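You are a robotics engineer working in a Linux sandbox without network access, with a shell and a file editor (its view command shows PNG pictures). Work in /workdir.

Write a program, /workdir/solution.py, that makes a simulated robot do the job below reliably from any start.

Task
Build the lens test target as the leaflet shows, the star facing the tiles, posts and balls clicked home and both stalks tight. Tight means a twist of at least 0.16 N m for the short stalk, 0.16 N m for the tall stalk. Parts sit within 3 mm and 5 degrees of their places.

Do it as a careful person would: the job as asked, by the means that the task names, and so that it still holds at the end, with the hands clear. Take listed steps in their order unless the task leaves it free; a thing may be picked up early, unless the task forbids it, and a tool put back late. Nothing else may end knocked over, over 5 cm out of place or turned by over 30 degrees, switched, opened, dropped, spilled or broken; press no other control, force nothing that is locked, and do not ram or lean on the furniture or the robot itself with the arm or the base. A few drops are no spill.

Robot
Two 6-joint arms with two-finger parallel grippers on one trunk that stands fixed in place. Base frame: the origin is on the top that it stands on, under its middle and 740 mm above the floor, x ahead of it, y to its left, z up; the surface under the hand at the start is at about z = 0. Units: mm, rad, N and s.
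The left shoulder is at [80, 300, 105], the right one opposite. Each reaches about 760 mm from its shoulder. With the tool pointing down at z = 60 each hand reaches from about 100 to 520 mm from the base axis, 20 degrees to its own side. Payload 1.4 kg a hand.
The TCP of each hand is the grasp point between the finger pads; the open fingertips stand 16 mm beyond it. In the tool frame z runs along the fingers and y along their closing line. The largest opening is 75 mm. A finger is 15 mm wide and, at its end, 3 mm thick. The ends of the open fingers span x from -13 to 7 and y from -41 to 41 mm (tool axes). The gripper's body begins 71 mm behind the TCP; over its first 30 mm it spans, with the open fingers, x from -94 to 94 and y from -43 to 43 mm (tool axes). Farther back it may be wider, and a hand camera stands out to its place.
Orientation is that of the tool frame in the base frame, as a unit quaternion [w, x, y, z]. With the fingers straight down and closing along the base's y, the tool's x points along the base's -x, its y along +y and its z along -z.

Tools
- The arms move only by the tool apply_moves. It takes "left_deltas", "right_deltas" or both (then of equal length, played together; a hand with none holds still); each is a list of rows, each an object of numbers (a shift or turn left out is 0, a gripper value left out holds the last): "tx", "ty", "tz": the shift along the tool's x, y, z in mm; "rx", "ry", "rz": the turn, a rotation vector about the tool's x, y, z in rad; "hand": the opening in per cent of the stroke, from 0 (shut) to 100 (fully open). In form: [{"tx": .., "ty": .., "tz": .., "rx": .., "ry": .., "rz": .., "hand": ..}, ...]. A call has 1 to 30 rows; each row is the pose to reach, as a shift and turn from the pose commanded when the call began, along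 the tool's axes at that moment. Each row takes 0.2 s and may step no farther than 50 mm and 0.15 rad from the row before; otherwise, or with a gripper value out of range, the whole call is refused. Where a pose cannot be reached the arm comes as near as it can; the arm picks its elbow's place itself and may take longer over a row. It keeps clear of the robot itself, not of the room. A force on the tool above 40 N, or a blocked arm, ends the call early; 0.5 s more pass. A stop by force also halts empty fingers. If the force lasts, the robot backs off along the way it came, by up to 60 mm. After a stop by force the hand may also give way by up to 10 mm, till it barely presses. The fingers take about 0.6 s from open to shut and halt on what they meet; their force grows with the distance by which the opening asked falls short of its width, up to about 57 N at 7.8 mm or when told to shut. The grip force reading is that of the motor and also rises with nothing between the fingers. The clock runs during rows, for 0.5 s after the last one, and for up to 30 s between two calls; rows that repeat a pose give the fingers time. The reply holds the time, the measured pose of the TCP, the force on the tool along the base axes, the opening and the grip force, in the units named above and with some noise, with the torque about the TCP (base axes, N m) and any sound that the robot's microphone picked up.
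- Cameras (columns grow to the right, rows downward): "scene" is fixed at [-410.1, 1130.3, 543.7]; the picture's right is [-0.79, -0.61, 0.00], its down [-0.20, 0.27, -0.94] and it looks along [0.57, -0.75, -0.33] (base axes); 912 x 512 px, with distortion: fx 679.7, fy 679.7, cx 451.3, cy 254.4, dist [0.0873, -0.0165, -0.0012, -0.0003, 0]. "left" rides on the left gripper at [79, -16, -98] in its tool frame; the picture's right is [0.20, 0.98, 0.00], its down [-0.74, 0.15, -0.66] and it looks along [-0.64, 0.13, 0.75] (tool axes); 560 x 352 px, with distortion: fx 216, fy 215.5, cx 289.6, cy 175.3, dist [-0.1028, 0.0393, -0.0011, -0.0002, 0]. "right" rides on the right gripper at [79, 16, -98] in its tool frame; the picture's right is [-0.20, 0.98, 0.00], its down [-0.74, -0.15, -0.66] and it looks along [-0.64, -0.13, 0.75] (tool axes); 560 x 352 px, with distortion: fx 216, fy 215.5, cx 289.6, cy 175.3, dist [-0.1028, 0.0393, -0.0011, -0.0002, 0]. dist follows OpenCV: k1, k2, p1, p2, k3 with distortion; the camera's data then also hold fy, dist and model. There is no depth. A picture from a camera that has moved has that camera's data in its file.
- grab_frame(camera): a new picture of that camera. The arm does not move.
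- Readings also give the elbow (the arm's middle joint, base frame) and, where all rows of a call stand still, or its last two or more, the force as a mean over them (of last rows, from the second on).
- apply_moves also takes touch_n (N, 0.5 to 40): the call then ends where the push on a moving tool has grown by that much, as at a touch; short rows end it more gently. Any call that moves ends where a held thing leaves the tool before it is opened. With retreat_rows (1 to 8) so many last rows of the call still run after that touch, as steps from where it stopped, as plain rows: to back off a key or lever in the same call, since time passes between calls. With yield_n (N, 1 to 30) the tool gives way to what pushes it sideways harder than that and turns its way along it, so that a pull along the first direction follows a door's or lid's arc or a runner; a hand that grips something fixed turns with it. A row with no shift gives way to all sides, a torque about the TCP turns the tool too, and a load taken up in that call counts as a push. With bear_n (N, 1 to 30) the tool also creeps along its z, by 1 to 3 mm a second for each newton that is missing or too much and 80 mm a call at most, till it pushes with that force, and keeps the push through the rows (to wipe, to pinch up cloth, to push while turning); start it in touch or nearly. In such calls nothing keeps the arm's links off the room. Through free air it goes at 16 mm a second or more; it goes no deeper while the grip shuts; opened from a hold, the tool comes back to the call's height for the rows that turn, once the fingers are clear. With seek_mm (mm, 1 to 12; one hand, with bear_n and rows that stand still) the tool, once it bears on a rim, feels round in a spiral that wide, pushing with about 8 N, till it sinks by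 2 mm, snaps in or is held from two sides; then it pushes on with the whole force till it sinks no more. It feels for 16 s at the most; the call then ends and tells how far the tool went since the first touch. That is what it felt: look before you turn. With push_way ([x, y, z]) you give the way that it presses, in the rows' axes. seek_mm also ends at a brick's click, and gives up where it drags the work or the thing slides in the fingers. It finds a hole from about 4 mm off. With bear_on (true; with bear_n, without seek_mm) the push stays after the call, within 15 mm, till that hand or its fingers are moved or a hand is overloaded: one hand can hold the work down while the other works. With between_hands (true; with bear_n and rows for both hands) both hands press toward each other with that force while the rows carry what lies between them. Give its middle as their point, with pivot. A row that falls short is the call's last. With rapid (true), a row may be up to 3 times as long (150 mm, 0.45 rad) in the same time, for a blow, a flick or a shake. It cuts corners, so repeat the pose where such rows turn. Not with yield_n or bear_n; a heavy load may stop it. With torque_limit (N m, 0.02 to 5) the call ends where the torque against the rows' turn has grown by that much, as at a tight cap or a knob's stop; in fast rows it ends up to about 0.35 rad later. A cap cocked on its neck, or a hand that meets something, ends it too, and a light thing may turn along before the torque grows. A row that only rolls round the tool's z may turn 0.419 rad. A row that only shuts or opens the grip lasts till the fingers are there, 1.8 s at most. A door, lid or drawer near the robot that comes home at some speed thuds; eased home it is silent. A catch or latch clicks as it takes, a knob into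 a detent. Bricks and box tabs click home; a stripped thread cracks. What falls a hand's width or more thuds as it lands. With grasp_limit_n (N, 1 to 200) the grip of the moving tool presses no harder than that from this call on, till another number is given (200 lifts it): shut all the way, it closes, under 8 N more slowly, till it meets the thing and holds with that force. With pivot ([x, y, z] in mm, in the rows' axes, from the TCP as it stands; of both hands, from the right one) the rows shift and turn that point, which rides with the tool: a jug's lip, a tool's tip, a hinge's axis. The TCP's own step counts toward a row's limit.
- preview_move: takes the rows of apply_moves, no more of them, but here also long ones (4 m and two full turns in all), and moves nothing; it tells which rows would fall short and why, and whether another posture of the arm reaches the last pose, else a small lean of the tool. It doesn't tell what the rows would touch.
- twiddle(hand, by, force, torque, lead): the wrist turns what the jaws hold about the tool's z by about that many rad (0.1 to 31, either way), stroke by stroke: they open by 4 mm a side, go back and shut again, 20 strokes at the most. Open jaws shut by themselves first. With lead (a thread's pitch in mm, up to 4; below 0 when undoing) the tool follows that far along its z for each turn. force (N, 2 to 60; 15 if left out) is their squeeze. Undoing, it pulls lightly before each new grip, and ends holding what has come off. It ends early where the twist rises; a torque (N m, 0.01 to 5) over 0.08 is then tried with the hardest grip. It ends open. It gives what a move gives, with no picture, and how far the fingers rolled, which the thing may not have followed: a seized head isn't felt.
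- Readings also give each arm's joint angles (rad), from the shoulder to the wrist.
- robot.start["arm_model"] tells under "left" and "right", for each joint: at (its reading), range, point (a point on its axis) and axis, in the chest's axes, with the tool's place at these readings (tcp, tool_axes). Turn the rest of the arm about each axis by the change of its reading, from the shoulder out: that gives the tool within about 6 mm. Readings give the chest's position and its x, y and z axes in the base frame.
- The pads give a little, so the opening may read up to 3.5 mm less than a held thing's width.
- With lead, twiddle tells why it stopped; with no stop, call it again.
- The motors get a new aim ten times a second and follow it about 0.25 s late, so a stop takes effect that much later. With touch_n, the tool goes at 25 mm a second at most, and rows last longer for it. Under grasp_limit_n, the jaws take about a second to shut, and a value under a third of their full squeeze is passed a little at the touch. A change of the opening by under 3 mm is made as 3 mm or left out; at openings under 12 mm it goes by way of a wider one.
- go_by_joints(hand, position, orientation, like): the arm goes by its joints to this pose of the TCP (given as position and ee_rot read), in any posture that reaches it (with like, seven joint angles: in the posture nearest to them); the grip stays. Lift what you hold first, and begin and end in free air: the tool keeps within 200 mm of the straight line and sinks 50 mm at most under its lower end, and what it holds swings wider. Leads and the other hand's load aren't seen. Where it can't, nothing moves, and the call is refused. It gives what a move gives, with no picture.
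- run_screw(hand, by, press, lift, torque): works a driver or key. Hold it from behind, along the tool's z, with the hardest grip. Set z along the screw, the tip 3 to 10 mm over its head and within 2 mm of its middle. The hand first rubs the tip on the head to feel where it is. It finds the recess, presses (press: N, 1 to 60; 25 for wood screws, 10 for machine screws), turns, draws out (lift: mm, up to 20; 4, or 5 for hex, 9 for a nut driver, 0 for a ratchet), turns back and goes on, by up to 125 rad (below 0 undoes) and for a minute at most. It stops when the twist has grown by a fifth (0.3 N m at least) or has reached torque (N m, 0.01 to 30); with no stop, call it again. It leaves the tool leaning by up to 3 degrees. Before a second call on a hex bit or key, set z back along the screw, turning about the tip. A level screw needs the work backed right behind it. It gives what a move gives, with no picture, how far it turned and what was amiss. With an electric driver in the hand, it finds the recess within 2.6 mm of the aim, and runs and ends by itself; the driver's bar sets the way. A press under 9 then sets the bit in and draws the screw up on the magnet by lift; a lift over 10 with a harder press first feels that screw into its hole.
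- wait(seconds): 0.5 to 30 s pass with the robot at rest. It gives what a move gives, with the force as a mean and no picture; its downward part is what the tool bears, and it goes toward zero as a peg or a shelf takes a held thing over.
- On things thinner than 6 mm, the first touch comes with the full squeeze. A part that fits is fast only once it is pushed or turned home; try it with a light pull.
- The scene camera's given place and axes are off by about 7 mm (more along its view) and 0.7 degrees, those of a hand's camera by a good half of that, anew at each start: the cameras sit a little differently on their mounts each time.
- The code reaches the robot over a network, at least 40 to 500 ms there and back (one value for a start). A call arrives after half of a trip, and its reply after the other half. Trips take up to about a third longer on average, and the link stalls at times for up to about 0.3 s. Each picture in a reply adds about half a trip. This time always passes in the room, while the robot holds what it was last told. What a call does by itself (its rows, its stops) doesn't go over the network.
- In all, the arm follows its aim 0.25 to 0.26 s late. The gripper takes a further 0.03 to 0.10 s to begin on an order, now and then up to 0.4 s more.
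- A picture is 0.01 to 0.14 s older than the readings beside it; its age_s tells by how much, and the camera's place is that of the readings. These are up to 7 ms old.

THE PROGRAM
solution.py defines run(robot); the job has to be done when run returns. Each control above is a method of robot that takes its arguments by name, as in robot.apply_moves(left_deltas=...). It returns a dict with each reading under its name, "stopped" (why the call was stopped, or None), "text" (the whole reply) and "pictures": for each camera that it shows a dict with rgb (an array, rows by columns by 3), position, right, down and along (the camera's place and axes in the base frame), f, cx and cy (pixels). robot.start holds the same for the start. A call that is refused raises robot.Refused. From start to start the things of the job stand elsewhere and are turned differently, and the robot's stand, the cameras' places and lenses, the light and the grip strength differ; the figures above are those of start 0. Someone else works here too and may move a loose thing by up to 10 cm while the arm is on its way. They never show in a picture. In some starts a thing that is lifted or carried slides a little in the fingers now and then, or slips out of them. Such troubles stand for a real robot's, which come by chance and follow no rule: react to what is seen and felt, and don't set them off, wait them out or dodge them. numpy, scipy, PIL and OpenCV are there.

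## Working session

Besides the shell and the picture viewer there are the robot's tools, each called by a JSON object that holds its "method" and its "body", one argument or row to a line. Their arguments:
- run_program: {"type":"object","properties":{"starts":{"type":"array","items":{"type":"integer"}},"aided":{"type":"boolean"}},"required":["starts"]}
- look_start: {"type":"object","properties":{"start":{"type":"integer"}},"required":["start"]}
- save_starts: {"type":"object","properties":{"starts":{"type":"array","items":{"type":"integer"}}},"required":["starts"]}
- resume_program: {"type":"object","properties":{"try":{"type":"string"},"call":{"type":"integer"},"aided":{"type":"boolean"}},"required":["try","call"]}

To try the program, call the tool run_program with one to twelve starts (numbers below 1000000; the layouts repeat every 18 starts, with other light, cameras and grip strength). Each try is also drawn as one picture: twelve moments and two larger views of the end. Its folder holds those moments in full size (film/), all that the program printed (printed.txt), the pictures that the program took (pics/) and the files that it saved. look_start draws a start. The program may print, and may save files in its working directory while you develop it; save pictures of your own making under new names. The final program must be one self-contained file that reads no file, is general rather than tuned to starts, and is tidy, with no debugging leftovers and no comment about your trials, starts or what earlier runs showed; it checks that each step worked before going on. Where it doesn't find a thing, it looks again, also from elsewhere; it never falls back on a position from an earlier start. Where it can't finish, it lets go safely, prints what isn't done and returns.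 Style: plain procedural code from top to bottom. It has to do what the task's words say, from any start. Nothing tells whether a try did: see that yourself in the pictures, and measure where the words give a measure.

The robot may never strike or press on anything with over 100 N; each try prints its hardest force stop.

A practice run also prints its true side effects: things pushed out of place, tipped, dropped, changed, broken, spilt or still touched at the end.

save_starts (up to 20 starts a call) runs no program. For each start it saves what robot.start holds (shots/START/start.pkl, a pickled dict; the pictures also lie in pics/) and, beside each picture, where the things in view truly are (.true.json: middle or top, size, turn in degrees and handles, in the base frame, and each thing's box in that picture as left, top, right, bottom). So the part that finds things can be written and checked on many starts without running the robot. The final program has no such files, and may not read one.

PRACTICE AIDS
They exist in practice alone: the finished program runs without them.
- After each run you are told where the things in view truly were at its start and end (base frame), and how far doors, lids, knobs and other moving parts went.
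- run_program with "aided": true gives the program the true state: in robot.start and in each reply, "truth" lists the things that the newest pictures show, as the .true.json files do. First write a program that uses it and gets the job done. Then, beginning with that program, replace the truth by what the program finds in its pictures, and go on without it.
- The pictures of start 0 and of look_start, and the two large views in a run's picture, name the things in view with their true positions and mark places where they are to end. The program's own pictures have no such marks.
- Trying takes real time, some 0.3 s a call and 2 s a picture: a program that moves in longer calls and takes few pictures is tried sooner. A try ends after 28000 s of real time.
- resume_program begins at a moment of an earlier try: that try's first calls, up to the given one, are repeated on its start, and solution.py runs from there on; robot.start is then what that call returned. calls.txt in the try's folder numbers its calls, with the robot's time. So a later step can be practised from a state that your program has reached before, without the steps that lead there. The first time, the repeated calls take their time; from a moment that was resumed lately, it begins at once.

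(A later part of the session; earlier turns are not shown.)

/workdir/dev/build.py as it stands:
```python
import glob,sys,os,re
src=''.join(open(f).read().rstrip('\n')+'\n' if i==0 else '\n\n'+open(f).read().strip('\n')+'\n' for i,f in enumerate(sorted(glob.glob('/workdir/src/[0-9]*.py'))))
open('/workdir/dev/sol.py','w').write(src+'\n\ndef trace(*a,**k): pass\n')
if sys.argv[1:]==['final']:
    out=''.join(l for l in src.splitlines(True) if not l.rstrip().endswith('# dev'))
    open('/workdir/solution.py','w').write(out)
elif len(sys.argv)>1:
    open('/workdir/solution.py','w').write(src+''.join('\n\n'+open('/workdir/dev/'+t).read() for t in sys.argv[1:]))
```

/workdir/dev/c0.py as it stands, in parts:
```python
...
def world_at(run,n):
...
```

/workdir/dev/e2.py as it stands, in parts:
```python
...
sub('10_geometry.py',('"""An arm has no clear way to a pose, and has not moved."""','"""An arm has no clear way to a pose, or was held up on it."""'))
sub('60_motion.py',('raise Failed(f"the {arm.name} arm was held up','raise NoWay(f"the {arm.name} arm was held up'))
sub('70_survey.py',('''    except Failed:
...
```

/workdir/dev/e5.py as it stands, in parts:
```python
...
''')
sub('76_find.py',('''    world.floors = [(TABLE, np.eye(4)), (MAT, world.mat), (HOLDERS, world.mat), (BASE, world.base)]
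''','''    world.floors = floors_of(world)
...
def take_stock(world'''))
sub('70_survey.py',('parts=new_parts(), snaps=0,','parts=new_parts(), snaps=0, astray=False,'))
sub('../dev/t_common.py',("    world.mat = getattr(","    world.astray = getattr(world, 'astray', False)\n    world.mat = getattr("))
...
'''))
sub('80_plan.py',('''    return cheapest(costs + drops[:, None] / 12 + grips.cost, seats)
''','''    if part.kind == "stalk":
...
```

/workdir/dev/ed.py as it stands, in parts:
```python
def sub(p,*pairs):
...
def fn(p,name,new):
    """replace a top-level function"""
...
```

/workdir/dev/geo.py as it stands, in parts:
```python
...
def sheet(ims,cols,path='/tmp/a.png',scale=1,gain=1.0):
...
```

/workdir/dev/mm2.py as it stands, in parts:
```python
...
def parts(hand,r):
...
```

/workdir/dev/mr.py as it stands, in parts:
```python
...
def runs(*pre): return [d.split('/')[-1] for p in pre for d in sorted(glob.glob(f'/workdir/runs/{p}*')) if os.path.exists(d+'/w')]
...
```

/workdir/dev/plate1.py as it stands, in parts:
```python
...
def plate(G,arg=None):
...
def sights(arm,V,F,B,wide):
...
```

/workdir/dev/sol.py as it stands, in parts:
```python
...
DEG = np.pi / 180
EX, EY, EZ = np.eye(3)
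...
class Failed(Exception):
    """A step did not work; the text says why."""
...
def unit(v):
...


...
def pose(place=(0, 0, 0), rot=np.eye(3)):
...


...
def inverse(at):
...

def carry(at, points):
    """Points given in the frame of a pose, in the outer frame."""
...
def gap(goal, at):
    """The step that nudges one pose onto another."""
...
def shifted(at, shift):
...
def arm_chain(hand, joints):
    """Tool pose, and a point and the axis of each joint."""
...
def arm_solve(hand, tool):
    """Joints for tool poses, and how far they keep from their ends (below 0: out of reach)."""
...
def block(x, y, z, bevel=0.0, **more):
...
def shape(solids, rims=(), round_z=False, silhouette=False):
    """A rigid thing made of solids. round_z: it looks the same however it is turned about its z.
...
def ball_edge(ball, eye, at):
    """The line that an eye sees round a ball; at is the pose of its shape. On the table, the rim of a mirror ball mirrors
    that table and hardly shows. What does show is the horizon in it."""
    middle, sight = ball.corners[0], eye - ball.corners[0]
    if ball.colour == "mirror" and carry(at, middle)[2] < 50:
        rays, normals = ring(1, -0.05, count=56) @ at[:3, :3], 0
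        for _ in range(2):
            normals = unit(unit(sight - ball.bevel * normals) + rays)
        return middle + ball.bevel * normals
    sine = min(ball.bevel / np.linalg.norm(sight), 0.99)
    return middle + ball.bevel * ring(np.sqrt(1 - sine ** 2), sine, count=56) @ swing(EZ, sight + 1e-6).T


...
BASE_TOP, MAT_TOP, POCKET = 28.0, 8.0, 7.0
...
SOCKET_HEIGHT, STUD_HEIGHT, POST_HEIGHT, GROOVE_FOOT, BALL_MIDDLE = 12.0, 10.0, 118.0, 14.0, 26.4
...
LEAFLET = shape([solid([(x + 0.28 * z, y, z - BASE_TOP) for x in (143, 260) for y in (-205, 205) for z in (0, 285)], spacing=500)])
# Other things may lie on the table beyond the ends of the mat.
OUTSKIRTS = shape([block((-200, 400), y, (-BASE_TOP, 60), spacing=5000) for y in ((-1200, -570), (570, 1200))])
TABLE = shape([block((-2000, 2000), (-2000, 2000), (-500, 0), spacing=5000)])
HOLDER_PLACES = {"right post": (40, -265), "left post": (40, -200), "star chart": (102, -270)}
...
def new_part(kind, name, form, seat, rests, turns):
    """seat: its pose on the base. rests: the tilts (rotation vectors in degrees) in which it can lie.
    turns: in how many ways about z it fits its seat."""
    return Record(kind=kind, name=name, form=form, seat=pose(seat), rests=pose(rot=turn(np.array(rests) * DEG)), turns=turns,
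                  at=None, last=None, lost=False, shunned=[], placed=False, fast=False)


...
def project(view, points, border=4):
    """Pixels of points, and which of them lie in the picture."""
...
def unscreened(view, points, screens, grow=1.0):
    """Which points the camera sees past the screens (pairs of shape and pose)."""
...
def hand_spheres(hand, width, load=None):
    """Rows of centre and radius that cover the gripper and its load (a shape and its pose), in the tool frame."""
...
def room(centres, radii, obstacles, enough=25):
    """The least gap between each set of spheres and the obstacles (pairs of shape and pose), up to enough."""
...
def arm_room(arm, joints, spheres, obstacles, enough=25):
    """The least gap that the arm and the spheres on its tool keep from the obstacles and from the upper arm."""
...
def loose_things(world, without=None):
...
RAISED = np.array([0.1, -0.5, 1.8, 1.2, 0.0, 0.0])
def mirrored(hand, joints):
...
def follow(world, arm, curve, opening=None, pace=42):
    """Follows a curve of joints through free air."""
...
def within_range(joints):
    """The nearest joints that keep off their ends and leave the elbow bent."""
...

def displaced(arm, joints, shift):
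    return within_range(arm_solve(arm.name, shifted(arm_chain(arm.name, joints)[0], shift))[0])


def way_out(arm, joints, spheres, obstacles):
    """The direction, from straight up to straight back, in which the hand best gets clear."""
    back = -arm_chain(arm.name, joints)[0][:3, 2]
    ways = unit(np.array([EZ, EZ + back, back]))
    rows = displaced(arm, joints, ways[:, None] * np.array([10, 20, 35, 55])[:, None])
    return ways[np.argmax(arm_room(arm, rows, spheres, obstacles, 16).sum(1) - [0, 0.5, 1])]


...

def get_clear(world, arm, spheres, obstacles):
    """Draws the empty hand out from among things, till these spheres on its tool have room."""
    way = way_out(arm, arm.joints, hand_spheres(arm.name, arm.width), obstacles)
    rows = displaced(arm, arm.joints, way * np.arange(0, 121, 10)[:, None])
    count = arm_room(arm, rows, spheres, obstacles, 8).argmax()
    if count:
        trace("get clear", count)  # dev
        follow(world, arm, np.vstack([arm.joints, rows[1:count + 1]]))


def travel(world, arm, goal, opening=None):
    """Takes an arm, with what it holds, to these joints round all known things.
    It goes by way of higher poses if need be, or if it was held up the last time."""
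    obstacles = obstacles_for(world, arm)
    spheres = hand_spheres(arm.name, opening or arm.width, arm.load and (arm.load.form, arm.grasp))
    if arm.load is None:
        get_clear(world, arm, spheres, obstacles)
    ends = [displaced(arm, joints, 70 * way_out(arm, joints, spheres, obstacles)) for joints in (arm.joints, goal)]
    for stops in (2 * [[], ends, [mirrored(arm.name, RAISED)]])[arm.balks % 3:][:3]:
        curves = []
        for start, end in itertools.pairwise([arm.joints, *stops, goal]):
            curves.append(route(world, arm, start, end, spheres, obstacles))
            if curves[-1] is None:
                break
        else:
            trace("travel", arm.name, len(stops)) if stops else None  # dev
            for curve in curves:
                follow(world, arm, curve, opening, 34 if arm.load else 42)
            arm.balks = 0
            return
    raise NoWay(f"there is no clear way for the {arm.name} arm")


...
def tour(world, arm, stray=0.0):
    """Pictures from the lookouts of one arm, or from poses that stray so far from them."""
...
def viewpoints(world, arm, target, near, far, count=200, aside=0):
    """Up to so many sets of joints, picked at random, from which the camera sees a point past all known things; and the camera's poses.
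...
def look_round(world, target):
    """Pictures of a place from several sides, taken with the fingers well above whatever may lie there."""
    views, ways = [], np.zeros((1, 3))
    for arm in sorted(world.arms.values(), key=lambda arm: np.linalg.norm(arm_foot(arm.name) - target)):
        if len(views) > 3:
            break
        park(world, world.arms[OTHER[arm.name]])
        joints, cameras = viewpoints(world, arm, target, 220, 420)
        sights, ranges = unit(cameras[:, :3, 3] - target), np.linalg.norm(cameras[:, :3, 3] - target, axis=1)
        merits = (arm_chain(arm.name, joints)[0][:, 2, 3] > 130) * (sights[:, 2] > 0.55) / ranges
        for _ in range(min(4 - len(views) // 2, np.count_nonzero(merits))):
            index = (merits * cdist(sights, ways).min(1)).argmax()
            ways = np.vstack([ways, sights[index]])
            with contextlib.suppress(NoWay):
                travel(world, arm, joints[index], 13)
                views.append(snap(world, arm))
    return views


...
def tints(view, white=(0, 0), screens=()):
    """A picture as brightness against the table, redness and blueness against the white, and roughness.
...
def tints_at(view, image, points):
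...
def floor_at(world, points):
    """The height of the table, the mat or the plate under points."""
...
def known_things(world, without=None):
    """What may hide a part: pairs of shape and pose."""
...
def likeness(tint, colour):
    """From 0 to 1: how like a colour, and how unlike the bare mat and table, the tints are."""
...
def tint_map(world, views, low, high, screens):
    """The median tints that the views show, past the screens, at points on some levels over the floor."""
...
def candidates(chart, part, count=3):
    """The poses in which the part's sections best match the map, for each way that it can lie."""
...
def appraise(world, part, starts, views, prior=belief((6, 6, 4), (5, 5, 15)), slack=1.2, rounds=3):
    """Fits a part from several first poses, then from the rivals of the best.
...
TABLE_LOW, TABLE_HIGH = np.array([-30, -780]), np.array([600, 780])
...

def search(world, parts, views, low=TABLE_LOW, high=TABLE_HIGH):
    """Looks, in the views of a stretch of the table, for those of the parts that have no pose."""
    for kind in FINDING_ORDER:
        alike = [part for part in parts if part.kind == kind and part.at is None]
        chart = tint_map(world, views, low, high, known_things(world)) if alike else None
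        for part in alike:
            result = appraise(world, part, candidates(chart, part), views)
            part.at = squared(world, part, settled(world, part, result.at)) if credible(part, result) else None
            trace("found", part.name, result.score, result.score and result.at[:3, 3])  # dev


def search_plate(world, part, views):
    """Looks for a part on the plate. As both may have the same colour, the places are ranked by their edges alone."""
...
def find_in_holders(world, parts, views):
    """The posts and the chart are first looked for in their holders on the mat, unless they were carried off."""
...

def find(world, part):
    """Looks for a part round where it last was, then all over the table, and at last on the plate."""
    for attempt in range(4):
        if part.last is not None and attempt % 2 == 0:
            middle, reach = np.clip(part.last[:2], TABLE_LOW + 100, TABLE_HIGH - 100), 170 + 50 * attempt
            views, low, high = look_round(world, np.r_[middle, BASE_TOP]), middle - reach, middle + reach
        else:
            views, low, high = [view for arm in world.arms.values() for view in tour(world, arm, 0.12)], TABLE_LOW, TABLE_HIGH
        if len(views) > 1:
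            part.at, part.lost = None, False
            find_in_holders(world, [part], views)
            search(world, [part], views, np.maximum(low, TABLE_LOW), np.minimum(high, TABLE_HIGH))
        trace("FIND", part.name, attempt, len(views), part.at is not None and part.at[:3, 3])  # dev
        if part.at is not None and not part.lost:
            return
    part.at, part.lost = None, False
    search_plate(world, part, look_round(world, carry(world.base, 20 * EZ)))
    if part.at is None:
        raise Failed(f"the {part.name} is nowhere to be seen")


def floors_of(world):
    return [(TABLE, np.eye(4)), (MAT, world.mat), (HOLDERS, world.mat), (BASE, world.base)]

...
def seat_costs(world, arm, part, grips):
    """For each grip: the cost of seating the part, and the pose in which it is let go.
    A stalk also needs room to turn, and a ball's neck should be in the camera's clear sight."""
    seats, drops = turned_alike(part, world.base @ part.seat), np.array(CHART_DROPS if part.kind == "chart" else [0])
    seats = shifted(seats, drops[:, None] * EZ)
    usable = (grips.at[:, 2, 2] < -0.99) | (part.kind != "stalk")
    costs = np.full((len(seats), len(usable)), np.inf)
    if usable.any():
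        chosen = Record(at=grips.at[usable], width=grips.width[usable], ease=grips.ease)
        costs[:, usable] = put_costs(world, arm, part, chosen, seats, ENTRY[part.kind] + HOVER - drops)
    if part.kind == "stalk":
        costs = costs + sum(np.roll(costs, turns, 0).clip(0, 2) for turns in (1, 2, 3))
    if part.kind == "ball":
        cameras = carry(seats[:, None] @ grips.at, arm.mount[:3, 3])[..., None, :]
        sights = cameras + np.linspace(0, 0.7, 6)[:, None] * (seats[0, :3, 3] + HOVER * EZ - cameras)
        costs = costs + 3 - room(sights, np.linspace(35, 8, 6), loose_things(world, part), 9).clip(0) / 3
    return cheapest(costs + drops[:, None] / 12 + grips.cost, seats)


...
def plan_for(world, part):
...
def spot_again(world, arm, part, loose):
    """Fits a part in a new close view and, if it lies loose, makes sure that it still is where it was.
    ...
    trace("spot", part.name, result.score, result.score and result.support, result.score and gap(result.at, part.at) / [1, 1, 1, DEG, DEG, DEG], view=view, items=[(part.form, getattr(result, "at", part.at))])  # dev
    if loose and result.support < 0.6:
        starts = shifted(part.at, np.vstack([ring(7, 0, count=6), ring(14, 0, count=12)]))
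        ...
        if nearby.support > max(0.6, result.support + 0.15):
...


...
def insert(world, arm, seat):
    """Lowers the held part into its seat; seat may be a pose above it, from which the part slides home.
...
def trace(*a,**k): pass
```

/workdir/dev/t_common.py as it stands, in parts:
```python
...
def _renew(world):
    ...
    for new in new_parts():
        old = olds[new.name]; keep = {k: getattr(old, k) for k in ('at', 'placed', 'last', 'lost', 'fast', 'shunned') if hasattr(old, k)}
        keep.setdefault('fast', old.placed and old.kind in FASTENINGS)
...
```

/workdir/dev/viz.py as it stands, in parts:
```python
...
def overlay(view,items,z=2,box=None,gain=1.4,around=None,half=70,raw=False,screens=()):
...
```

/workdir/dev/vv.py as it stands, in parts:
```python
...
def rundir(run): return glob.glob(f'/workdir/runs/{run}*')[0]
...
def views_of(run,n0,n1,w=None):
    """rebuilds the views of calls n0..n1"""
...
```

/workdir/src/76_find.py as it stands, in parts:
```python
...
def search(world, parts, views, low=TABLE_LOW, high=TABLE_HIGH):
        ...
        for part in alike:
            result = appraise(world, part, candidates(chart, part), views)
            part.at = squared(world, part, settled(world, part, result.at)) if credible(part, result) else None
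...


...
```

```bash
cd /workdir/dev; cat > /tmp/q.py <<'E'
import sys; sys.path.insert(0,'/workdir/dev')
from vv import *
w,V=views_of('040_start82',724,1200)
p=w.parts[12];at=w.base@p.seat;pts=carry(at,np.c_[np.zeros(9),np.linspace(-70,70,9),np.full(9,11)])
for v in V:
    ok=project(v,pts)[1]&unscreened(v,pts,v.screens)
    if ok.sum()>4:
        l=likeness(tints_at(v,tints(v,w.arms[v.hand].white),pts[ok]),'orange')
        print(v.n,v.hand[0],'%.1f'%np.nanmean(l),end=', ')
E
OMP_NUM_THREADS=1 python3 /tmp/q.py 2>/dev/null
```

```text
724 r 0.2, 787 l 0.0, 789 l 0.0, 810 r 0.0, 853 l 0.0, 875 r 0.0, 877 r 0.0, 920 r 0.0, 940 r 0.0, 945 r 0.0, 950 l 0.0, 962 l 0.0, 976 r 0.0, 984 r 0.0, 1001 l 0.0, 1017 l 0.0, 1025 r 0.0, 1043 r 0.0, 1047 r 0.0, 1049 r 0.0, 1076 r 0.0, 1078 r 0.0, 1152 r 0.0, 1153 l 0.5, 1163 r 0.0, 1164 l 0.2, 1167 l 0.2, 1168 r 0.0, 
```

```bash
cd /workdir/dev; cat > /tmp/q.py <<'E'
import sys; sys.path.insert(0,'/workdir/dev')
from vv import *
w,V=views_of('040_start82',700,790)
p=w.parts[12];at=w.base@p.seat
print([v.n for v in V])
sheet([overlay(v,[],z=.85) for v in V[:9]],3)
E
OMP_NUM_THREADS=1 python3 /tmp/q.py 2>/dev/null
```

```text
[707, 712, 716, 719, 722, 724, 727, 776, 785, 787, 789]
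```

View /tmp/a.png

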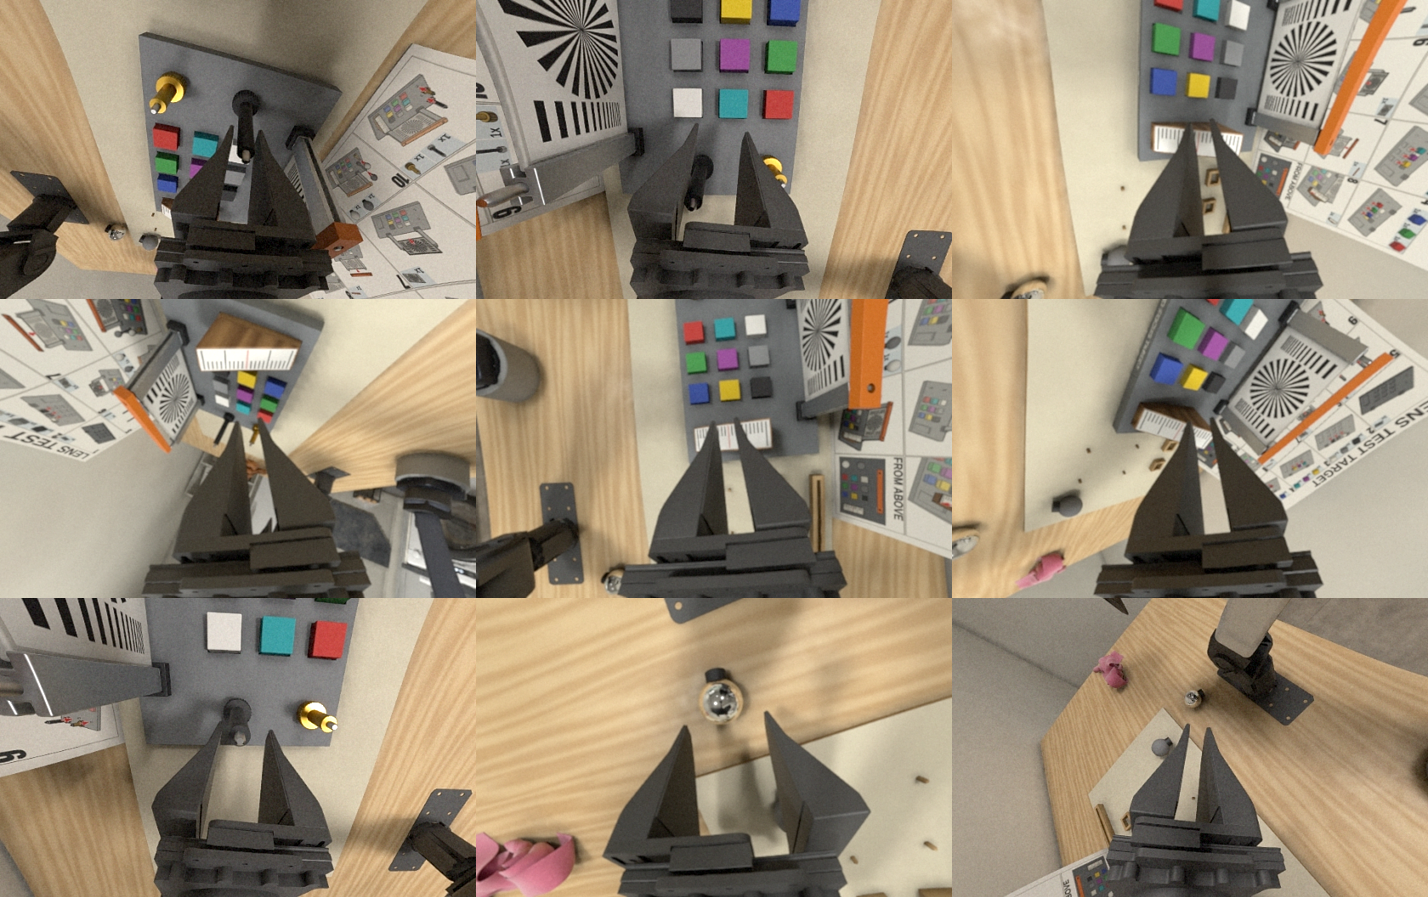

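```bash
cd /workdir/dev; python3 - <<'E'
from ed import *
fn('60_motion.py','displaced','''def displaced(arm, joints, shift):
    """Joints that shift the tool. Where the arm does not reach that far, it tilts the tool to get there."""
    goal = shifted(arm_chain(arm.name, joints)[0], shift)
    joints = within_range(arm_solve(arm.name, goal)[0])
    for _ in range(8):
        tool, points, axes = arm_chain(arm.name, joints)
        slopes = np.cross(axes, tool[..., None, :3, 3] - points)
        step = (goal - tool)[..., None, :3, 3] @ np.linalg.pinv(slopes)
        joints = within_range(joints + step[..., 0, :].clip(-0.2, 0.2))
    return joints
''')
fn('60_motion.py','get_clear','''def get_clear(world, arm, spheres, obstacles):
    """Draws the empty hand out from among things, till these spheres on its tool have room or it comes nearer to something."""
    own = hand_spheres(arm.name, arm.width)
    rows = displaced(arm, arm.joints, way_out(arm, arm.joints, own, obstacles) * np.arange(0, 121, 10)[:, None])
    gaps = arm_room(arm, rows, own, obstacles, 8)
    count = arm_room(arm, rows[np.minimum.accumulate(gaps) > min(gaps[0], 4) - 3], spheres, obstacles, 8).argmax()
    if count:
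        trace("get clear", count)  # dev
        follow(world, arm, np.vstack([arm.joints, rows[1:count + 1]]))
''')
sub('60_motion.py',('''    ends = [displaced(arm, joints, 70 * way_out(arm, joints, spheres, obstacles)) for joints in (arm.joints, goal)]
    for stops in (2 * [[], ends, [mirrored(arm.name, RAISED)]])[arm.balks % 3:][:3]:
        curves = []
''','''    ends = [displaced(arm, joints, 70 * way_out(arm, joints, spheres, obstacles)) for joints in (arm.joints, goal)]
    for stops in (2 * [[], ends, [mirrored(arm.name, RAISED)]])[arm.balks % 3:][:3]:
        stops, curves = [joints for joints in stops if arm_room(arm, joints[None], spheres, obstacles)[0] > 10], []
'''))
sub('20_solids.py',('''    """The line that an eye sees round a ball; at is the pose of its shape. On the table, the rim of a mirror ball mirrors
    that table and hardly shows. What does show is the horizon in it."""
''','''    """The line that an eye sees round a ball; at is the pose of its shape.
    The rim of a mirror ball on the bare table does not show from afar; the horizon that it mirrors does."""
'''),('''carry(at, middle)[2] < 50:''','''carry(at, middle)[2] < 23 and np.linalg.norm(sight) > 200:'''))
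sub('70_survey.py',('''        joints, cameras = viewpoints(world, arm, target, 220, 420)
''','''        joints, cameras = viewpoints(world, arm, target, 220, 420, 600, 30 * DEG)
'''),('''        merits = (arm_chain(arm.name, joints)[0][:, 2, 3] > 130) * (sights[:, 2] > 0.55) / ranges
''','''        ahead = (sights * cameras[:, :3, 2]).sum(1) ** 2
        merits = (arm_chain(arm.name, joints)[0][:, 2, 3] > 130) * (sights[:, 2] > 0.55) * ahead / ranges
'''))
sub('80_plan.py',('''        costs = costs + 3 - room(sights, np.linspace(35, 8, 6), loose_things(world, part), 9).clip(0) / 3
''','''        costs = costs + 3 - room(sights, np.linspace(35, 8, 6), loose_things(world, part), 9).clip(0) / 3
        costs = costs + np.interp(unit(carry(grips.at, arm.mount[:3, 3]) - BALL_MIDDLE * EZ)[:, 2], (0.6, 0.87), (0, 5))
'''))
sub('76_find.py',('''def search(world, parts, views, low=TABLE_LOW, high=TABLE_HIGH):
    """Looks, in the views of a stretch of the table, for those of the parts that have no pose."""
''','''def search(world, parts, views, middle=np.zeros(2), reach=2000):
    """Looks in the views, within reach of a place on the table, for those of the parts that have no pose.
    Of a part that is not found, it notes what looked most like it."""
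    low = np.max([middle - reach, TABLE_LOW, world.mat[:2, 3] - WORKPLACE], 0)
    high = np.min([middle + reach, TABLE_HIGH, world.mat[:2, 3] + WORKPLACE], 0)
'''),('''            trace("found", part.name, result.score, result.score and result.at[:3, 3])  # dev


def search_plate''','''            part.hint = result.at[:3, 3] if result.score else None
            trace("found", part.name, result.score, result.score and result.at[:3, 3])  # dev


def search_plate'''))
fn('76_find.py','find','''def find(world, part):
    """Looks for a part round where it last was, all over the table, closely at what looked most like it, and on the plate."""
    for stage in ("last", "hint", "table", "hint", "plate", "last", "table", "hint"):
        place = {"last": part.last, "hint": part.hint, "plate": world.base[:3, 3], "table": np.zeros(3)}[stage]
        if place is None:
            continue
        if stage == "table":
            views, area = [view for arm in world.arms.values() for view in tour(world, arm, 0.12)], ()
        else:
            middle = np.clip(place[:2], TABLE_LOW + 60, TABLE_HIGH - 60)
            views, area = look_round(world, np.r_[middle, BASE_TOP]), (middle, 200)
        if len(views) > 1:
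            part.at, part.lost = None, False
            find_in_holders(world, [part], views)
            search(world, [part], views, *area)
            if part.at is None and floor_at(world, place) == BASE_TOP:
                search_plate(world, part, views)
        trace("FIND", part.name, stage, len(views), part.at is not None and part.at[:3, 3])  # dev
        if part.at is not None and not part.lost:
            return
    part.at, part.lost = None, False
    raise Failed(f"the {part.name} is nowhere to be seen")
''')
sub('32_parts.py',('''# Other things may lie on the table beyond the ends of the mat.
OUTSKIRTS = shape([block((-200, 400), y, (-BASE_TOP, 60), spacing=5000) for y in ((-1200, -570), (570, 1200))])
''','''# The parts lie within so many mm of the mat's middle. Other things may lie beyond that.
WORKPLACE = 570
OUTSKIRTS = shape([block((-200, 400), y, (-BASE_TOP, 60), spacing=5000) for y in ((-1200, -WORKPLACE), (WORKPLACE, 1200))])
'''),('at=None, last=None, lost=False','at=None, last=None, hint=None, lost=False'))
E
sed -i "s/('at', 'placed', 'last', 'lost', 'fast', 'shunned')/('at', 'placed', 'last', 'hint', 'lost', 'fast', 'shunned')/" t_common.py
python3 build.py; cat > /tmp/q.py <<'E'
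import sys; sys.path.insert(0,'/workdir/dev')
from vv import *
import sol
np.set_printoptions(precision=2,suppress=True,linewidth=170)
sol.trace=lambda *a,**k: print('   ',*a)
for run,a,b in (('74',0,85),('74',730,771),('74',772,809),('74',810,849),('74',850,897),('74',909,950),('82',786,823),('82',850,895),('82',898,938),('82',949,992)):
    w,V=views_of('040_start'+run,a,b)
    p=w.parts[16];p.at=None
    print(run,a,len(V),end='');search(w,[p],V)
w,_=views_of('040_start82',707,707);arm=w.arms['left']
for s in (20,40,70,160,260): j=displaced(arm,arm.joints,s*EZ);print(j,gap(*arm_chain('left',np.array([j,arm.joints]))[0]))
E
OMP_NUM_THREADS=1 python3 /tmp/q.py
```

```text
74 0 32    found mirror ball 0.18770453734300846 [  58.91 -506.97   10.14]
74 730 18    found mirror ball 0.14535250693746019 [  54.2  -481.15    0.37]
74 772 16    found mirror ball 0.1624356379964422 [  49.94 -507.44    8.58]
74 810 17    found mirror ball 0.19021832050162193 [  48.73 -502.66   11.06]
74 850 20    found mirror ball 0.18715815536103128 [  58.26 -505.14   11.28]
74 909 18    found mirror ball 0.1282512083774894 [  26.86 -493.06   18.69]
82 786 17    found mirror ball 0.3387941469561823 [ 147.42 -381.16   11.34]
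82 850 20    found mirror ball 0.3127085933914771 [ 153.54 -387.66   10.3 ]
82 898 18    found mirror ball 0.2735109236239082 [ 152.94 -388.31   12.18]
82 949 19    found mirror ball 0.16218645791863304 [ 162.39 -406.04    4.72]
[-0.74  0.68  0.92  1.48  0.03 -0.73] [ 0.96 -0.88 19.91 -0.05 -0.05  0.04]
[-0.74  0.64  0.9   1.48  0.03 -0.7 ] [ 1.92 -1.75 39.96 -0.09 -0.09  0.07]
[-0.74  0.58  0.87  1.48  0.04 -0.68] [ 2.37 -2.18 70.22 -0.15 -0.16  0.08]
[-0.75  0.44  0.74  1.48  0.05 -0.7 ] [  1.81  -1.68 160.87  -0.33  -0.36   0.06]
[-0.76  0.3   0.64  1.39  0.07 -0.76] [  0.    -0.   259.77  -0.54  -0.62   0.  ]
```

```bash
cd /workdir/dev; python3 - <<'E'
from ed import *
sub('84_take.py',('if loose and result.support < 0.6:','if loose and result.support < 0.72:'))
E
python3 build.py; cat > /tmp/q.py <<'E'
import sys; sys.path.insert(0,'/workdir/dev')
from vv import *
import sol
np.set_printoptions(precision=1,suppress=True,linewidth=170)
for run,a,b in (('74',0,85),('74',730,771),('74',772,809),('74',810,849),('74',850,897),('74',909,950),('82',786,823),('82',850,895),('82',898,938),('82',949,992)):
    w,V=views_of('040_start'+run,a,b)
    p=w.parts[16];p.at=None
    ch=tint_map(w,V,np.array([-30,-780]),np.array([600,300]),known_things(w));cs=candidates(ch,p);s=''
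    for slack in (1.2,2,3,5):
        r=appraise(w,p,cs,V,slack=slack);s+=' | %.2f %.2f %s %4.0f'%(r.score,r.support,carry(r.at,p.form.centre),np.arctan2(r.at[1,2],r.at[0,2])/DEG)
    print(run,a,s)
E
OMP_NUM_THREADS=1 python3 /tmp/q.py; grep "saved mirror" /workdir/runs/040_start74/trace.txt | head -1; cat p0.py
```

```text
74 0  | 0.19 0.43 [  49.8 -488.    18.6]  116 | 0.21 0.42 [  49.8 -488.5   17.3]   42 | 0.22 0.44 [  50.8 -487.5   16.4]   38 | 0.21 0.42 [  51.3 -487.8   20.8]   37
74 730  | 0.15 0.34 [  53.8 -481.6   23. ] -136 | 0.15 0.34 [  53.8 -481.8   22.8] -115 | 0.15 0.34 [  54.7 -480.9   23. ]  -56 | 0.19 0.45 [  54.8 -480.    16.4]   81
74 772  | 0.16 0.38 [  52.  -485.5   14. ]   85 | 0.16 0.38 [  51.8 -486.5   13.5]   81 | 0.31 0.60 [  58.2 -484.7   14.3]   82 | 0.32 0.61 [  57.9 -484.7   14.5]   82
74 810  | 0.19 0.48 [  63.8 -487.8   19.3]   45 | 0.28 0.61 [  59.2 -483.7   17.2]   80 | 0.22 0.48 [  58.2 -488.9   17. ]   51 | 0.22 0.52 [  51.4 -487.    16.5]   79
74 850  | 0.19 0.39 [  52.4 -485.2   20.4]  106 | 0.19 0.39 [  52.2 -485.4   19.8]  107 | 0.18 0.39 [  51.9 -485.7   19.1]  107 | 0.17 0.37 [  50.7 -486.7   17.6]  106
74 909  | 0.13 0.24 [  48.8 -490.1   23.5]    8 | 0.14 0.34 [  45.1 -487.6   16.2]   89 | 0.16 0.35 [  46.9 -487.2   16. ]   86 | 0.24 0.47 [  57.4 -489.2   14. ]   42
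82 786  | 0.34 0.60 [ 169.2 -383.9   16.9]   -7 | 0.34 0.60 [ 169.4 -384.3   17.2]   -7 | 0.34 0.59 [ 169.5 -384.8   17.6]   -8 | 0.33 0.52 [ 168.1 -381.    17. ]    1
82 850  | 0.34 0.54 [ 174.8 -385.    16.4]    9 | 0.37 0.59 [ 174.8 -384.9   16.4]   10 | 0.36 0.57 [ 174.7 -384.9   16.5]   10 | 0.26 0.48 [ 171.5 -382.1   17.8]   27
82 898  | 0.28 0.50 [ 175.5 -386.5   14.6]    5 | 0.30 0.52 [ 175.4 -386.3   15.2]    4 | 0.31 0.53 [ 175.5 -385.9   16.3]    5 | 0.34 0.56 [ 176.2 -385.3   16.5]    9
82 949  | 0.16 0.39 [ 167.  -386.1   14.6]   77 | 0.16 0.38 [ 166.5 -385.7   14.8]   57 | 0.20 0.42 [ 169.  -386.2   16.9]   11 | 0.16 0.41 [ 165.6 -388.1   12.8]   81
723 == saved mirror ball
from d2 import *
_t=open('/workdir/dev/t_common.py').read();exec(_t[_t.index('def _renew'):_t.index('def _load')])
def pit(g): return round(np.arccos(-g[2,2].clip(-1,1))/DEG)
def prep(n):
    w,V=det(n)
    for p in w.parts: p.placed=False
    _renew(w)
    for a in w.arms.values(): a.joints=mirrored(a.name,PARKED)
    for p in w.parts:
        if p.name in HOLDER_PLACES: p.at=pose(np.r_[p.at[:2,3],MAT_TOP],w.base[:3,:3])
        elif p.at is not None: p.at=settled(w,p,p.at)
    return w
if __name__=='__main__':
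  for n in map(int,sys.argv[1:]):
    w=prep(n);out=[];t=time.time()
    for p in w.parts:
        if p.at is None: continue
        try:
            t1=time.time();pl=plan_for(w,p);t1=time.time()-t1
            (pl.cost>2 or pl.spot is not None) and out.append('%s:%s%.1f/%d%s%s'%(p.name[:2]+p.kind[:1],pl.arm.name[0].upper(),pl.cost,pit(inverse(pl.grasp)),'*' if pl.spot is not None else '>%d[%d,%d]'%(pit(p.grips.at[pl.passing.second]),standoff(p,inverse(pl.grasp)),standoff(p,p.grips.at[pl.passing.second])) if pl.passing else '','(%ds)'%t1 if t1>6 else ''))
        except Failed as e: out.append(p.name+' FAIL')
        p.at=w.base@p.seat
    print(n,'%ds'%(time.time()-t),w.base[:2,3].round(),' '.join(out),flush=True)
```

```bash
cd /workdir/dev; python3 - <<'E'
from ed import *
sub('76_find.py',('result = appraise(world, part, candidates(chart, part), views)','result = appraise(world, part, candidates(chart, part), views, slack=2.5)'))
E
python3 build.py; cat > bp.py <<'E'
from mr import *
seen=set()
for run in runs('040','038','034'):
    L=int(run.split('start')[1])%18
    if L in seen or run=='040_start82': continue
    seen.add(L);s='%s L%d'%(run,L);T=open(rundir(run)+'/trace.txt').read().splitlines()
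    for k,name in ((16,'mirror ball'),(17,'grey ball')):
        l=[x for x in T if 'PLAN '+name in x]
        if not l: continue
        n=int(l[0].split()[0]);w=world_at(run,n);p=w.parts[k]
        if p.at is None: continue
        pl=plan_for(w,p);th=np.arccos(unit(carry(inverse(pl.grasp),pl.arm.mount[:3,3])-BALL_MIDDLE*EZ)[2])/DEG
        s+=' | was %s now %s %.1f %s th %.0f pitch %.0f'%(' '.join(l[0].split()[4:7]),pl.arm.name,pl.cost,'spot' if pl.spot is not None else 'direct',th,np.arccos(-pl.grasp[2,2])/DEG)
    print(s,flush=True)
E
OMP_NUM_THREADS=1 timeout 570 python3 bp.py
```

```text
040_start72 L0 | was right 13.07 direct now right 13.1 direct th 77 pitch 40 | was right 1.00 direct now right 1.0 direct th 108 pitch 70
040_start73 L1 | was right 0.43 direct now right 1.2 direct th 88 pitch 50 | was right 2.46 direct now right 2.5 direct th 83 pitch 53
040_start74 L2
040_start75 L3 | was right 0.57 direct now right 0.6 direct th 88 pitch 50 | was left 0.43 direct now right 1.0 direct th 108 pitch 70
040_start76 L4 | was right 0.76 direct now right 0.8 direct th 97 pitch 60 | was right 2.53 direct now right 5.3 spot th 24 pitch 60
040_start77 L5 | was right 0.81 direct now right 0.8 direct th 98 pitch 60 | was right 0.56 direct now right 0.6 direct th 88 pitch 50
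040_start78 L6 | was right 0.79 direct now right 0.8 direct th 89 pitch 50 | was right 0.60 direct now right 0.6 direct th 89 pitch 50
040_start79 L7 | was right 6.11 spot now right 6.2 spot th 127 pitch 90 | was left 0.43 direct now right 1.0 direct th 107 pitch 70
040_start80 L8 | was right 1.53 direct now right 5.4 spot th 33 pitch 70 | was left 8.64 direct now left 8.6 direct th 124 pitch 106
040_start81 L9 | was right 0.82 direct now right 2.8 direct th 104 pitch 70 | was right 0.56 direct now right 0.6 direct th 85 pitch 50
040_start83 L11 | was right 5.10 spot now right 5.1 spot th 9 pitch 40 | was right 0.78 direct now right 0.8 direct th 97 pitch 60
038_start64 L10 | was right 2.65 direct now right 2.7 direct th 88 pitch 50 | was right 1.00 direct now right 1.0 direct th 109 pitch 70
038_start66 L12 | was right 0.75 direct now right 0.7 direct th 87 pitch 50 | was right 8.01 spot now right 8.0 spot th 73 pitch 110
038_start67 L13 | was right 0.76 direct now right 0.8 direct th 99 pitch 60 | was right 0.68 direct now right 0.7 direct th 89 pitch 50
038_start68 L14 | was right 1.92 direct now right 5.2 spot th 25 pitch 60 | was left 0.43 direct now right 0.8 direct th 96 pitch 60
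038_start69 L15 | was left 6.56 spot now left 6.6 spot th 52 pitch 90 | was right 0.71 direct now right 0.7 direct th 89 pitch 50
038_start70 L16 | was right 0.43 direct now right 0.4 direct th 78 pitch 40 | was right 0.82 direct now right 0.8 direct th 98 pitch 60
038_start71 L17 | was right 0.65 direct now right 0.6 direct th 87 pitch 50 | was left 1.86 direct now left 1.9 direct th 109 pitch 70
```

```bash
cd /workdir/dev; echo '{}' > cfg.json; python3 build.py t_common.py t_full.py; OMP_NUM_THREADS=1 timeout 500 python3 p2.py 2 7 10 2>&1 | tail -5
```

```text
2 26s [ 386. -265.] rip:R w306, lep:R w219, stc:L> w214, rar:L> w311, rar:R w315, shs:Rr175 w263, tas:Rr85 w215, grb:R w195
7 25s [332.  78.] rip:R w263, lep:L w209, stc:R w287, rar:L w229, rar:R w223, shs:L>r175 w249, tas:L>r79 w247, mib:R w186, grb:R w216
10 65s [383. -75.] rip:R w299, lep:R w223, stc:L> w244, rar:R> w314, rar:L> w308, shs:Lr175 w265, tas:Lr79 w276, mib:R w240, grb:R w246
```

{"method": "run_program", "body": {
  "starts": [74,79,82]
}}

```text
start 74: the program ran to its end; ended at 1497 s after 796 calls; force stops 0; side effects: none; picture: runs/042_start74/film.png
truly, at the start (base frame, mm): target base middle [380.0, -270.0, 24.0], turned -90.0 degrees; white tile middle [331.0, -84.0, 17.0], turned -70.0 degrees; grey tile middle [225.0, 95.0, 17.0], turned -42.0 degrees; black tile middle [357.0, -12.0, 17.0], turned 107.0 degrees; teal tile middle [224.0, -78.0, 17.0], turned 163.0 degrees; purple tile middle [499.0, -56.0, 17.0], turned -105.0 degrees; yellow tile middle [243.0, 42.0, 17.0], turned 25.0 degrees; red tile middle [231.0, -133.0, 17.0], turned 154.0 degrees; green tile middle [443.0, 139.0, 17.0], turned -62.0 degrees; blue tile middle [407.0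, 1.0, 17.0], turned 140.0 degrees; star chart middle [482.0, -540.0, 59.0], turned -90.0 degrees; orange rail middle [184.0, -280.0, 13.0], turned 115.0 degrees; focus ramp middle [339.0, -650.0, 42.0], turned -178.0 degrees; grooved post middle [420.0, -470.0, 74.0], turned -90.0 degrees; grooved post middle [420.0, -535.0, 74.0], turned -90.0 degrees; short stalk middle [345.0, -470.0, 35.0], turned -90.0 degrees
truly, at the end (base frame, mm): target base middle [380.0, -270.0, 24.0], turned -90.0 degrees; white tile middle [399.0, -224.0, 30.0], turned 0.0 degrees; grey tile middle [399.0, -270.0, 30.0], turned 91.0 degrees; black tile middle [398.0, -316.0, 30.0], turned 91.0 degrees; teal tile middle [353.0, -224.0, 30.0], turned -180.0 degrees; purple tile middle [353.0, -270.0, 30.0], turned 0.0 degrees; yellow tile middle [353.0, -316.0, 30.0], turned -90.0 degrees; red tile middle [306.0, -224.0, 30.0], turned 90.0 degrees; star chart middle [460.0, -269.0, 93.0], turned -90.0 degrees; orange rail middle [461.0, -271.0, 152.0], turned 90.0 degrees; focus ramp middle [346.0, -383.0, 55.0], turned -90.0 degrees; grooved post middle [461.0, -185.0, 94.0], turned -89.0 degrees; grooved post middle [460.0, -355.0, 94.0], turned -90.0 degrees; short stalk middle [313.0, -157.0, 55.0], turned 90.0 degrees; mirror ball middle [313.0, -157.0, 96.0], turned 88.0 degrees; tall stalk middle [386.0, -157.0, 73.0], turned -22.0 degrees
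The short stalk took a twist of 0.42 N m.
The tall stalk took a twist of 0.43 N m.
The lens test target is built.

start 79: the program ran to its end; ended at 1408 s after 796 calls; force stops 0; side effects: none; picture: runs/042_start79/film.png
truly, at the start (base frame, mm): target base middle [330.0, 80.0, 24.0], turned -90.0 degrees; grey tile middle [270.0, 480.0, 17.0], turned 96.0 degrees; black tile middle [436.0, 349.0, 17.0], turned 162.0 degrees; teal tile middle [246.0, 265.0, 17.0], turned -151.0 degrees; purple tile middle [375.0, 285.0, 17.0], turned -100.0 degrees; yellow tile middle [204.0, 397.0, 17.0], turned 23.0 degrees; red tile middle [331.0, 442.0, 17.0], turned 179.0 degrees; green tile middle [344.0, 378.0, 17.0], turned 27.0 degrees; blue tile middle [300.0, 285.0, 17.0], turned -79.0 degrees; star chart middle [432.0, -190.0, 59.0], turned -90.0 degrees; orange rail middle [151.0, 69.0, 14.0], turned 126.0 degrees; focus ramp middle [266.0, -301.0, 42.0], turned -80.0 degrees; grooved post middle [370.0, -120.0, 74.0], turned -90.0 degrees; grooved post middle [370.0, -185.0, 74.0], turned -90.0 degrees; short stalk middle [267.0, -123.0, 18.0], turned 135.0 degrees; mirror ball middle [21.0, -131.0, 17.0], turned 163.0 degrees
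truly, at the end (base frame, mm): target base middle [330.0, 80.0, 24.0], turned -90.0 degrees; white tile middle [348.0, 127.0, 30.0], turned 90.0 degrees; grey tile middle [348.0, 81.0, 30.0], turned 0.0 degrees; black tile middle [347.0, 34.0, 30.0], turned 0.0 degrees; teal tile middle [302.0, 126.0, 30.0], turned 90.0 degrees; purple tile middle [302.0, 80.0, 30.0], turned -180.0 degrees; yellow tile middle [302.0, 34.0, 30.0], turned 90.0 degrees; red tile middle [256.0, 126.0, 30.0], turned 90.0 degrees; green tile middle [256.0, 80.0, 30.0], turned 0.0 degrees; blue tile middle [256.0, 34.0, 30.0], turned 0.0 degrees; star chart middle [410.0, 80.0, 93.0], turned -90.0 degrees; orange rail middle [411.0, 81.0, 152.0], turned 90.0 degrees; focus ramp middle [295.0, -33.0, 55.0], turned -90.0 degrees; grooved post middle [410.0, 165.0, 94.0], turned -90.0 degrees; grooved post middle [410.0, -5.0, 94.0], turned -89.0 degrees; short stalk middle [262.0, 193.0, 55.0], turned 6.0 degrees
While working on the black tile: the black tile is not where it was.
The short stalk took a twist of 0.32 N m.
The tall stalk took a twist of 0.33 N m.
The lens test target is built.

start 82: the program ran to its end; ended at 1610 s after 864 calls; force stops 0; side effects: none; picture: runs/042_start82/film.png
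truly, at the start (base frame, mm): target base middle [380.0, -70.0, 24.0], turned -90.0 degrees; white tile middle [331.0, 130.0, 17.0], turned -67.0 degrees; grey tile middle [242.0, 269.0, 17.0], turned -178.0 degrees; black tile middle [223.0, 109.0, 17.0], turned 76.0 degrees; teal tile middle [401.0, 231.0, 17.0], turned -154.0 degrees; purple tile middle [462.0, 139.0, 17.0], turned -72.0 degrees; yellow tile middle [180.0, 171.0, 13.0], turned 161.0 degrees; red tile middle [347.0, 298.0, 17.0], turned 28.0 degrees; green tile middle [468.0, 327.0, 17.0], turned 111.0 degrees; blue tile middle [400.0, 304.0, 17.0], turned -55.0 degrees; star chart middle [482.0, -340.0, 59.0], turned -90.0 degrees; orange rail middle [165.0, -56.0, 11.0], turned -116.0 degrees; focus ramp middle [348.0, -408.0, 42.0], turned 75.0 degrees; grooved post middle [420.0, -270.0, 74.0], turned -90.0 degrees; grooved post middle [420.0, -335.0, 74.0], turned -90.0 degrees; short stalk middle [332.0, -254.0, 18.0], turned -51.0 degrees
truly, at the end (base frame, mm): target base middle [380.0, -70.0, 24.0], turned -90.0 degrees; white tile middle [398.0, -24.0, 30.0], turned -90.0 degrees; grey tile middle [399.0, -70.0, 30.0], turned -180.0 degrees; black tile middle [399.0, -116.0, 30.0], turned 90.0 degrees; teal tile middle [353.0, -24.0, 30.0], turned 180.0 degrees; purple tile middle [352.0, -70.0, 30.0], turned 180.0 degrees; yellow tile middle [352.0, -116.0, 30.0], turned 89.0 degrees; red tile middle [306.0, -24.0, 30.0], turned 0.0 degrees; green tile middle [306.0, -70.0, 30.0], turned 90.0 degrees; blue tile middle [307.0, -116.0, 30.0], turned 180.0 degrees; star chart middle [460.0, -71.0, 93.0], turned -90.0 degrees; orange rail middle [461.0, -69.0, 152.0], turned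 -90.0 degrees; focus ramp middle [345.0, -184.0, 55.0], turned -90.0 degrees; grooved post middle [460.0, 15.0, 94.0], turned -89.0 degrees; grooved post middle [460.0, -155.0, 94.0], turned -89.0 degrees; short stalk middle [312.0, 43.0, 55.0], turned -122.0 degrees
While working on the purple tile: the purple tile is not where it was.
While working on the short stalk: the short stalk lies a little aside.
The short stalk took a twist of 0.48 N m.
The tall stalk took a twist of 0.34 N m.
While working on the mirror ball: the mirror ball is not where it was.
The lens test target is built.
```

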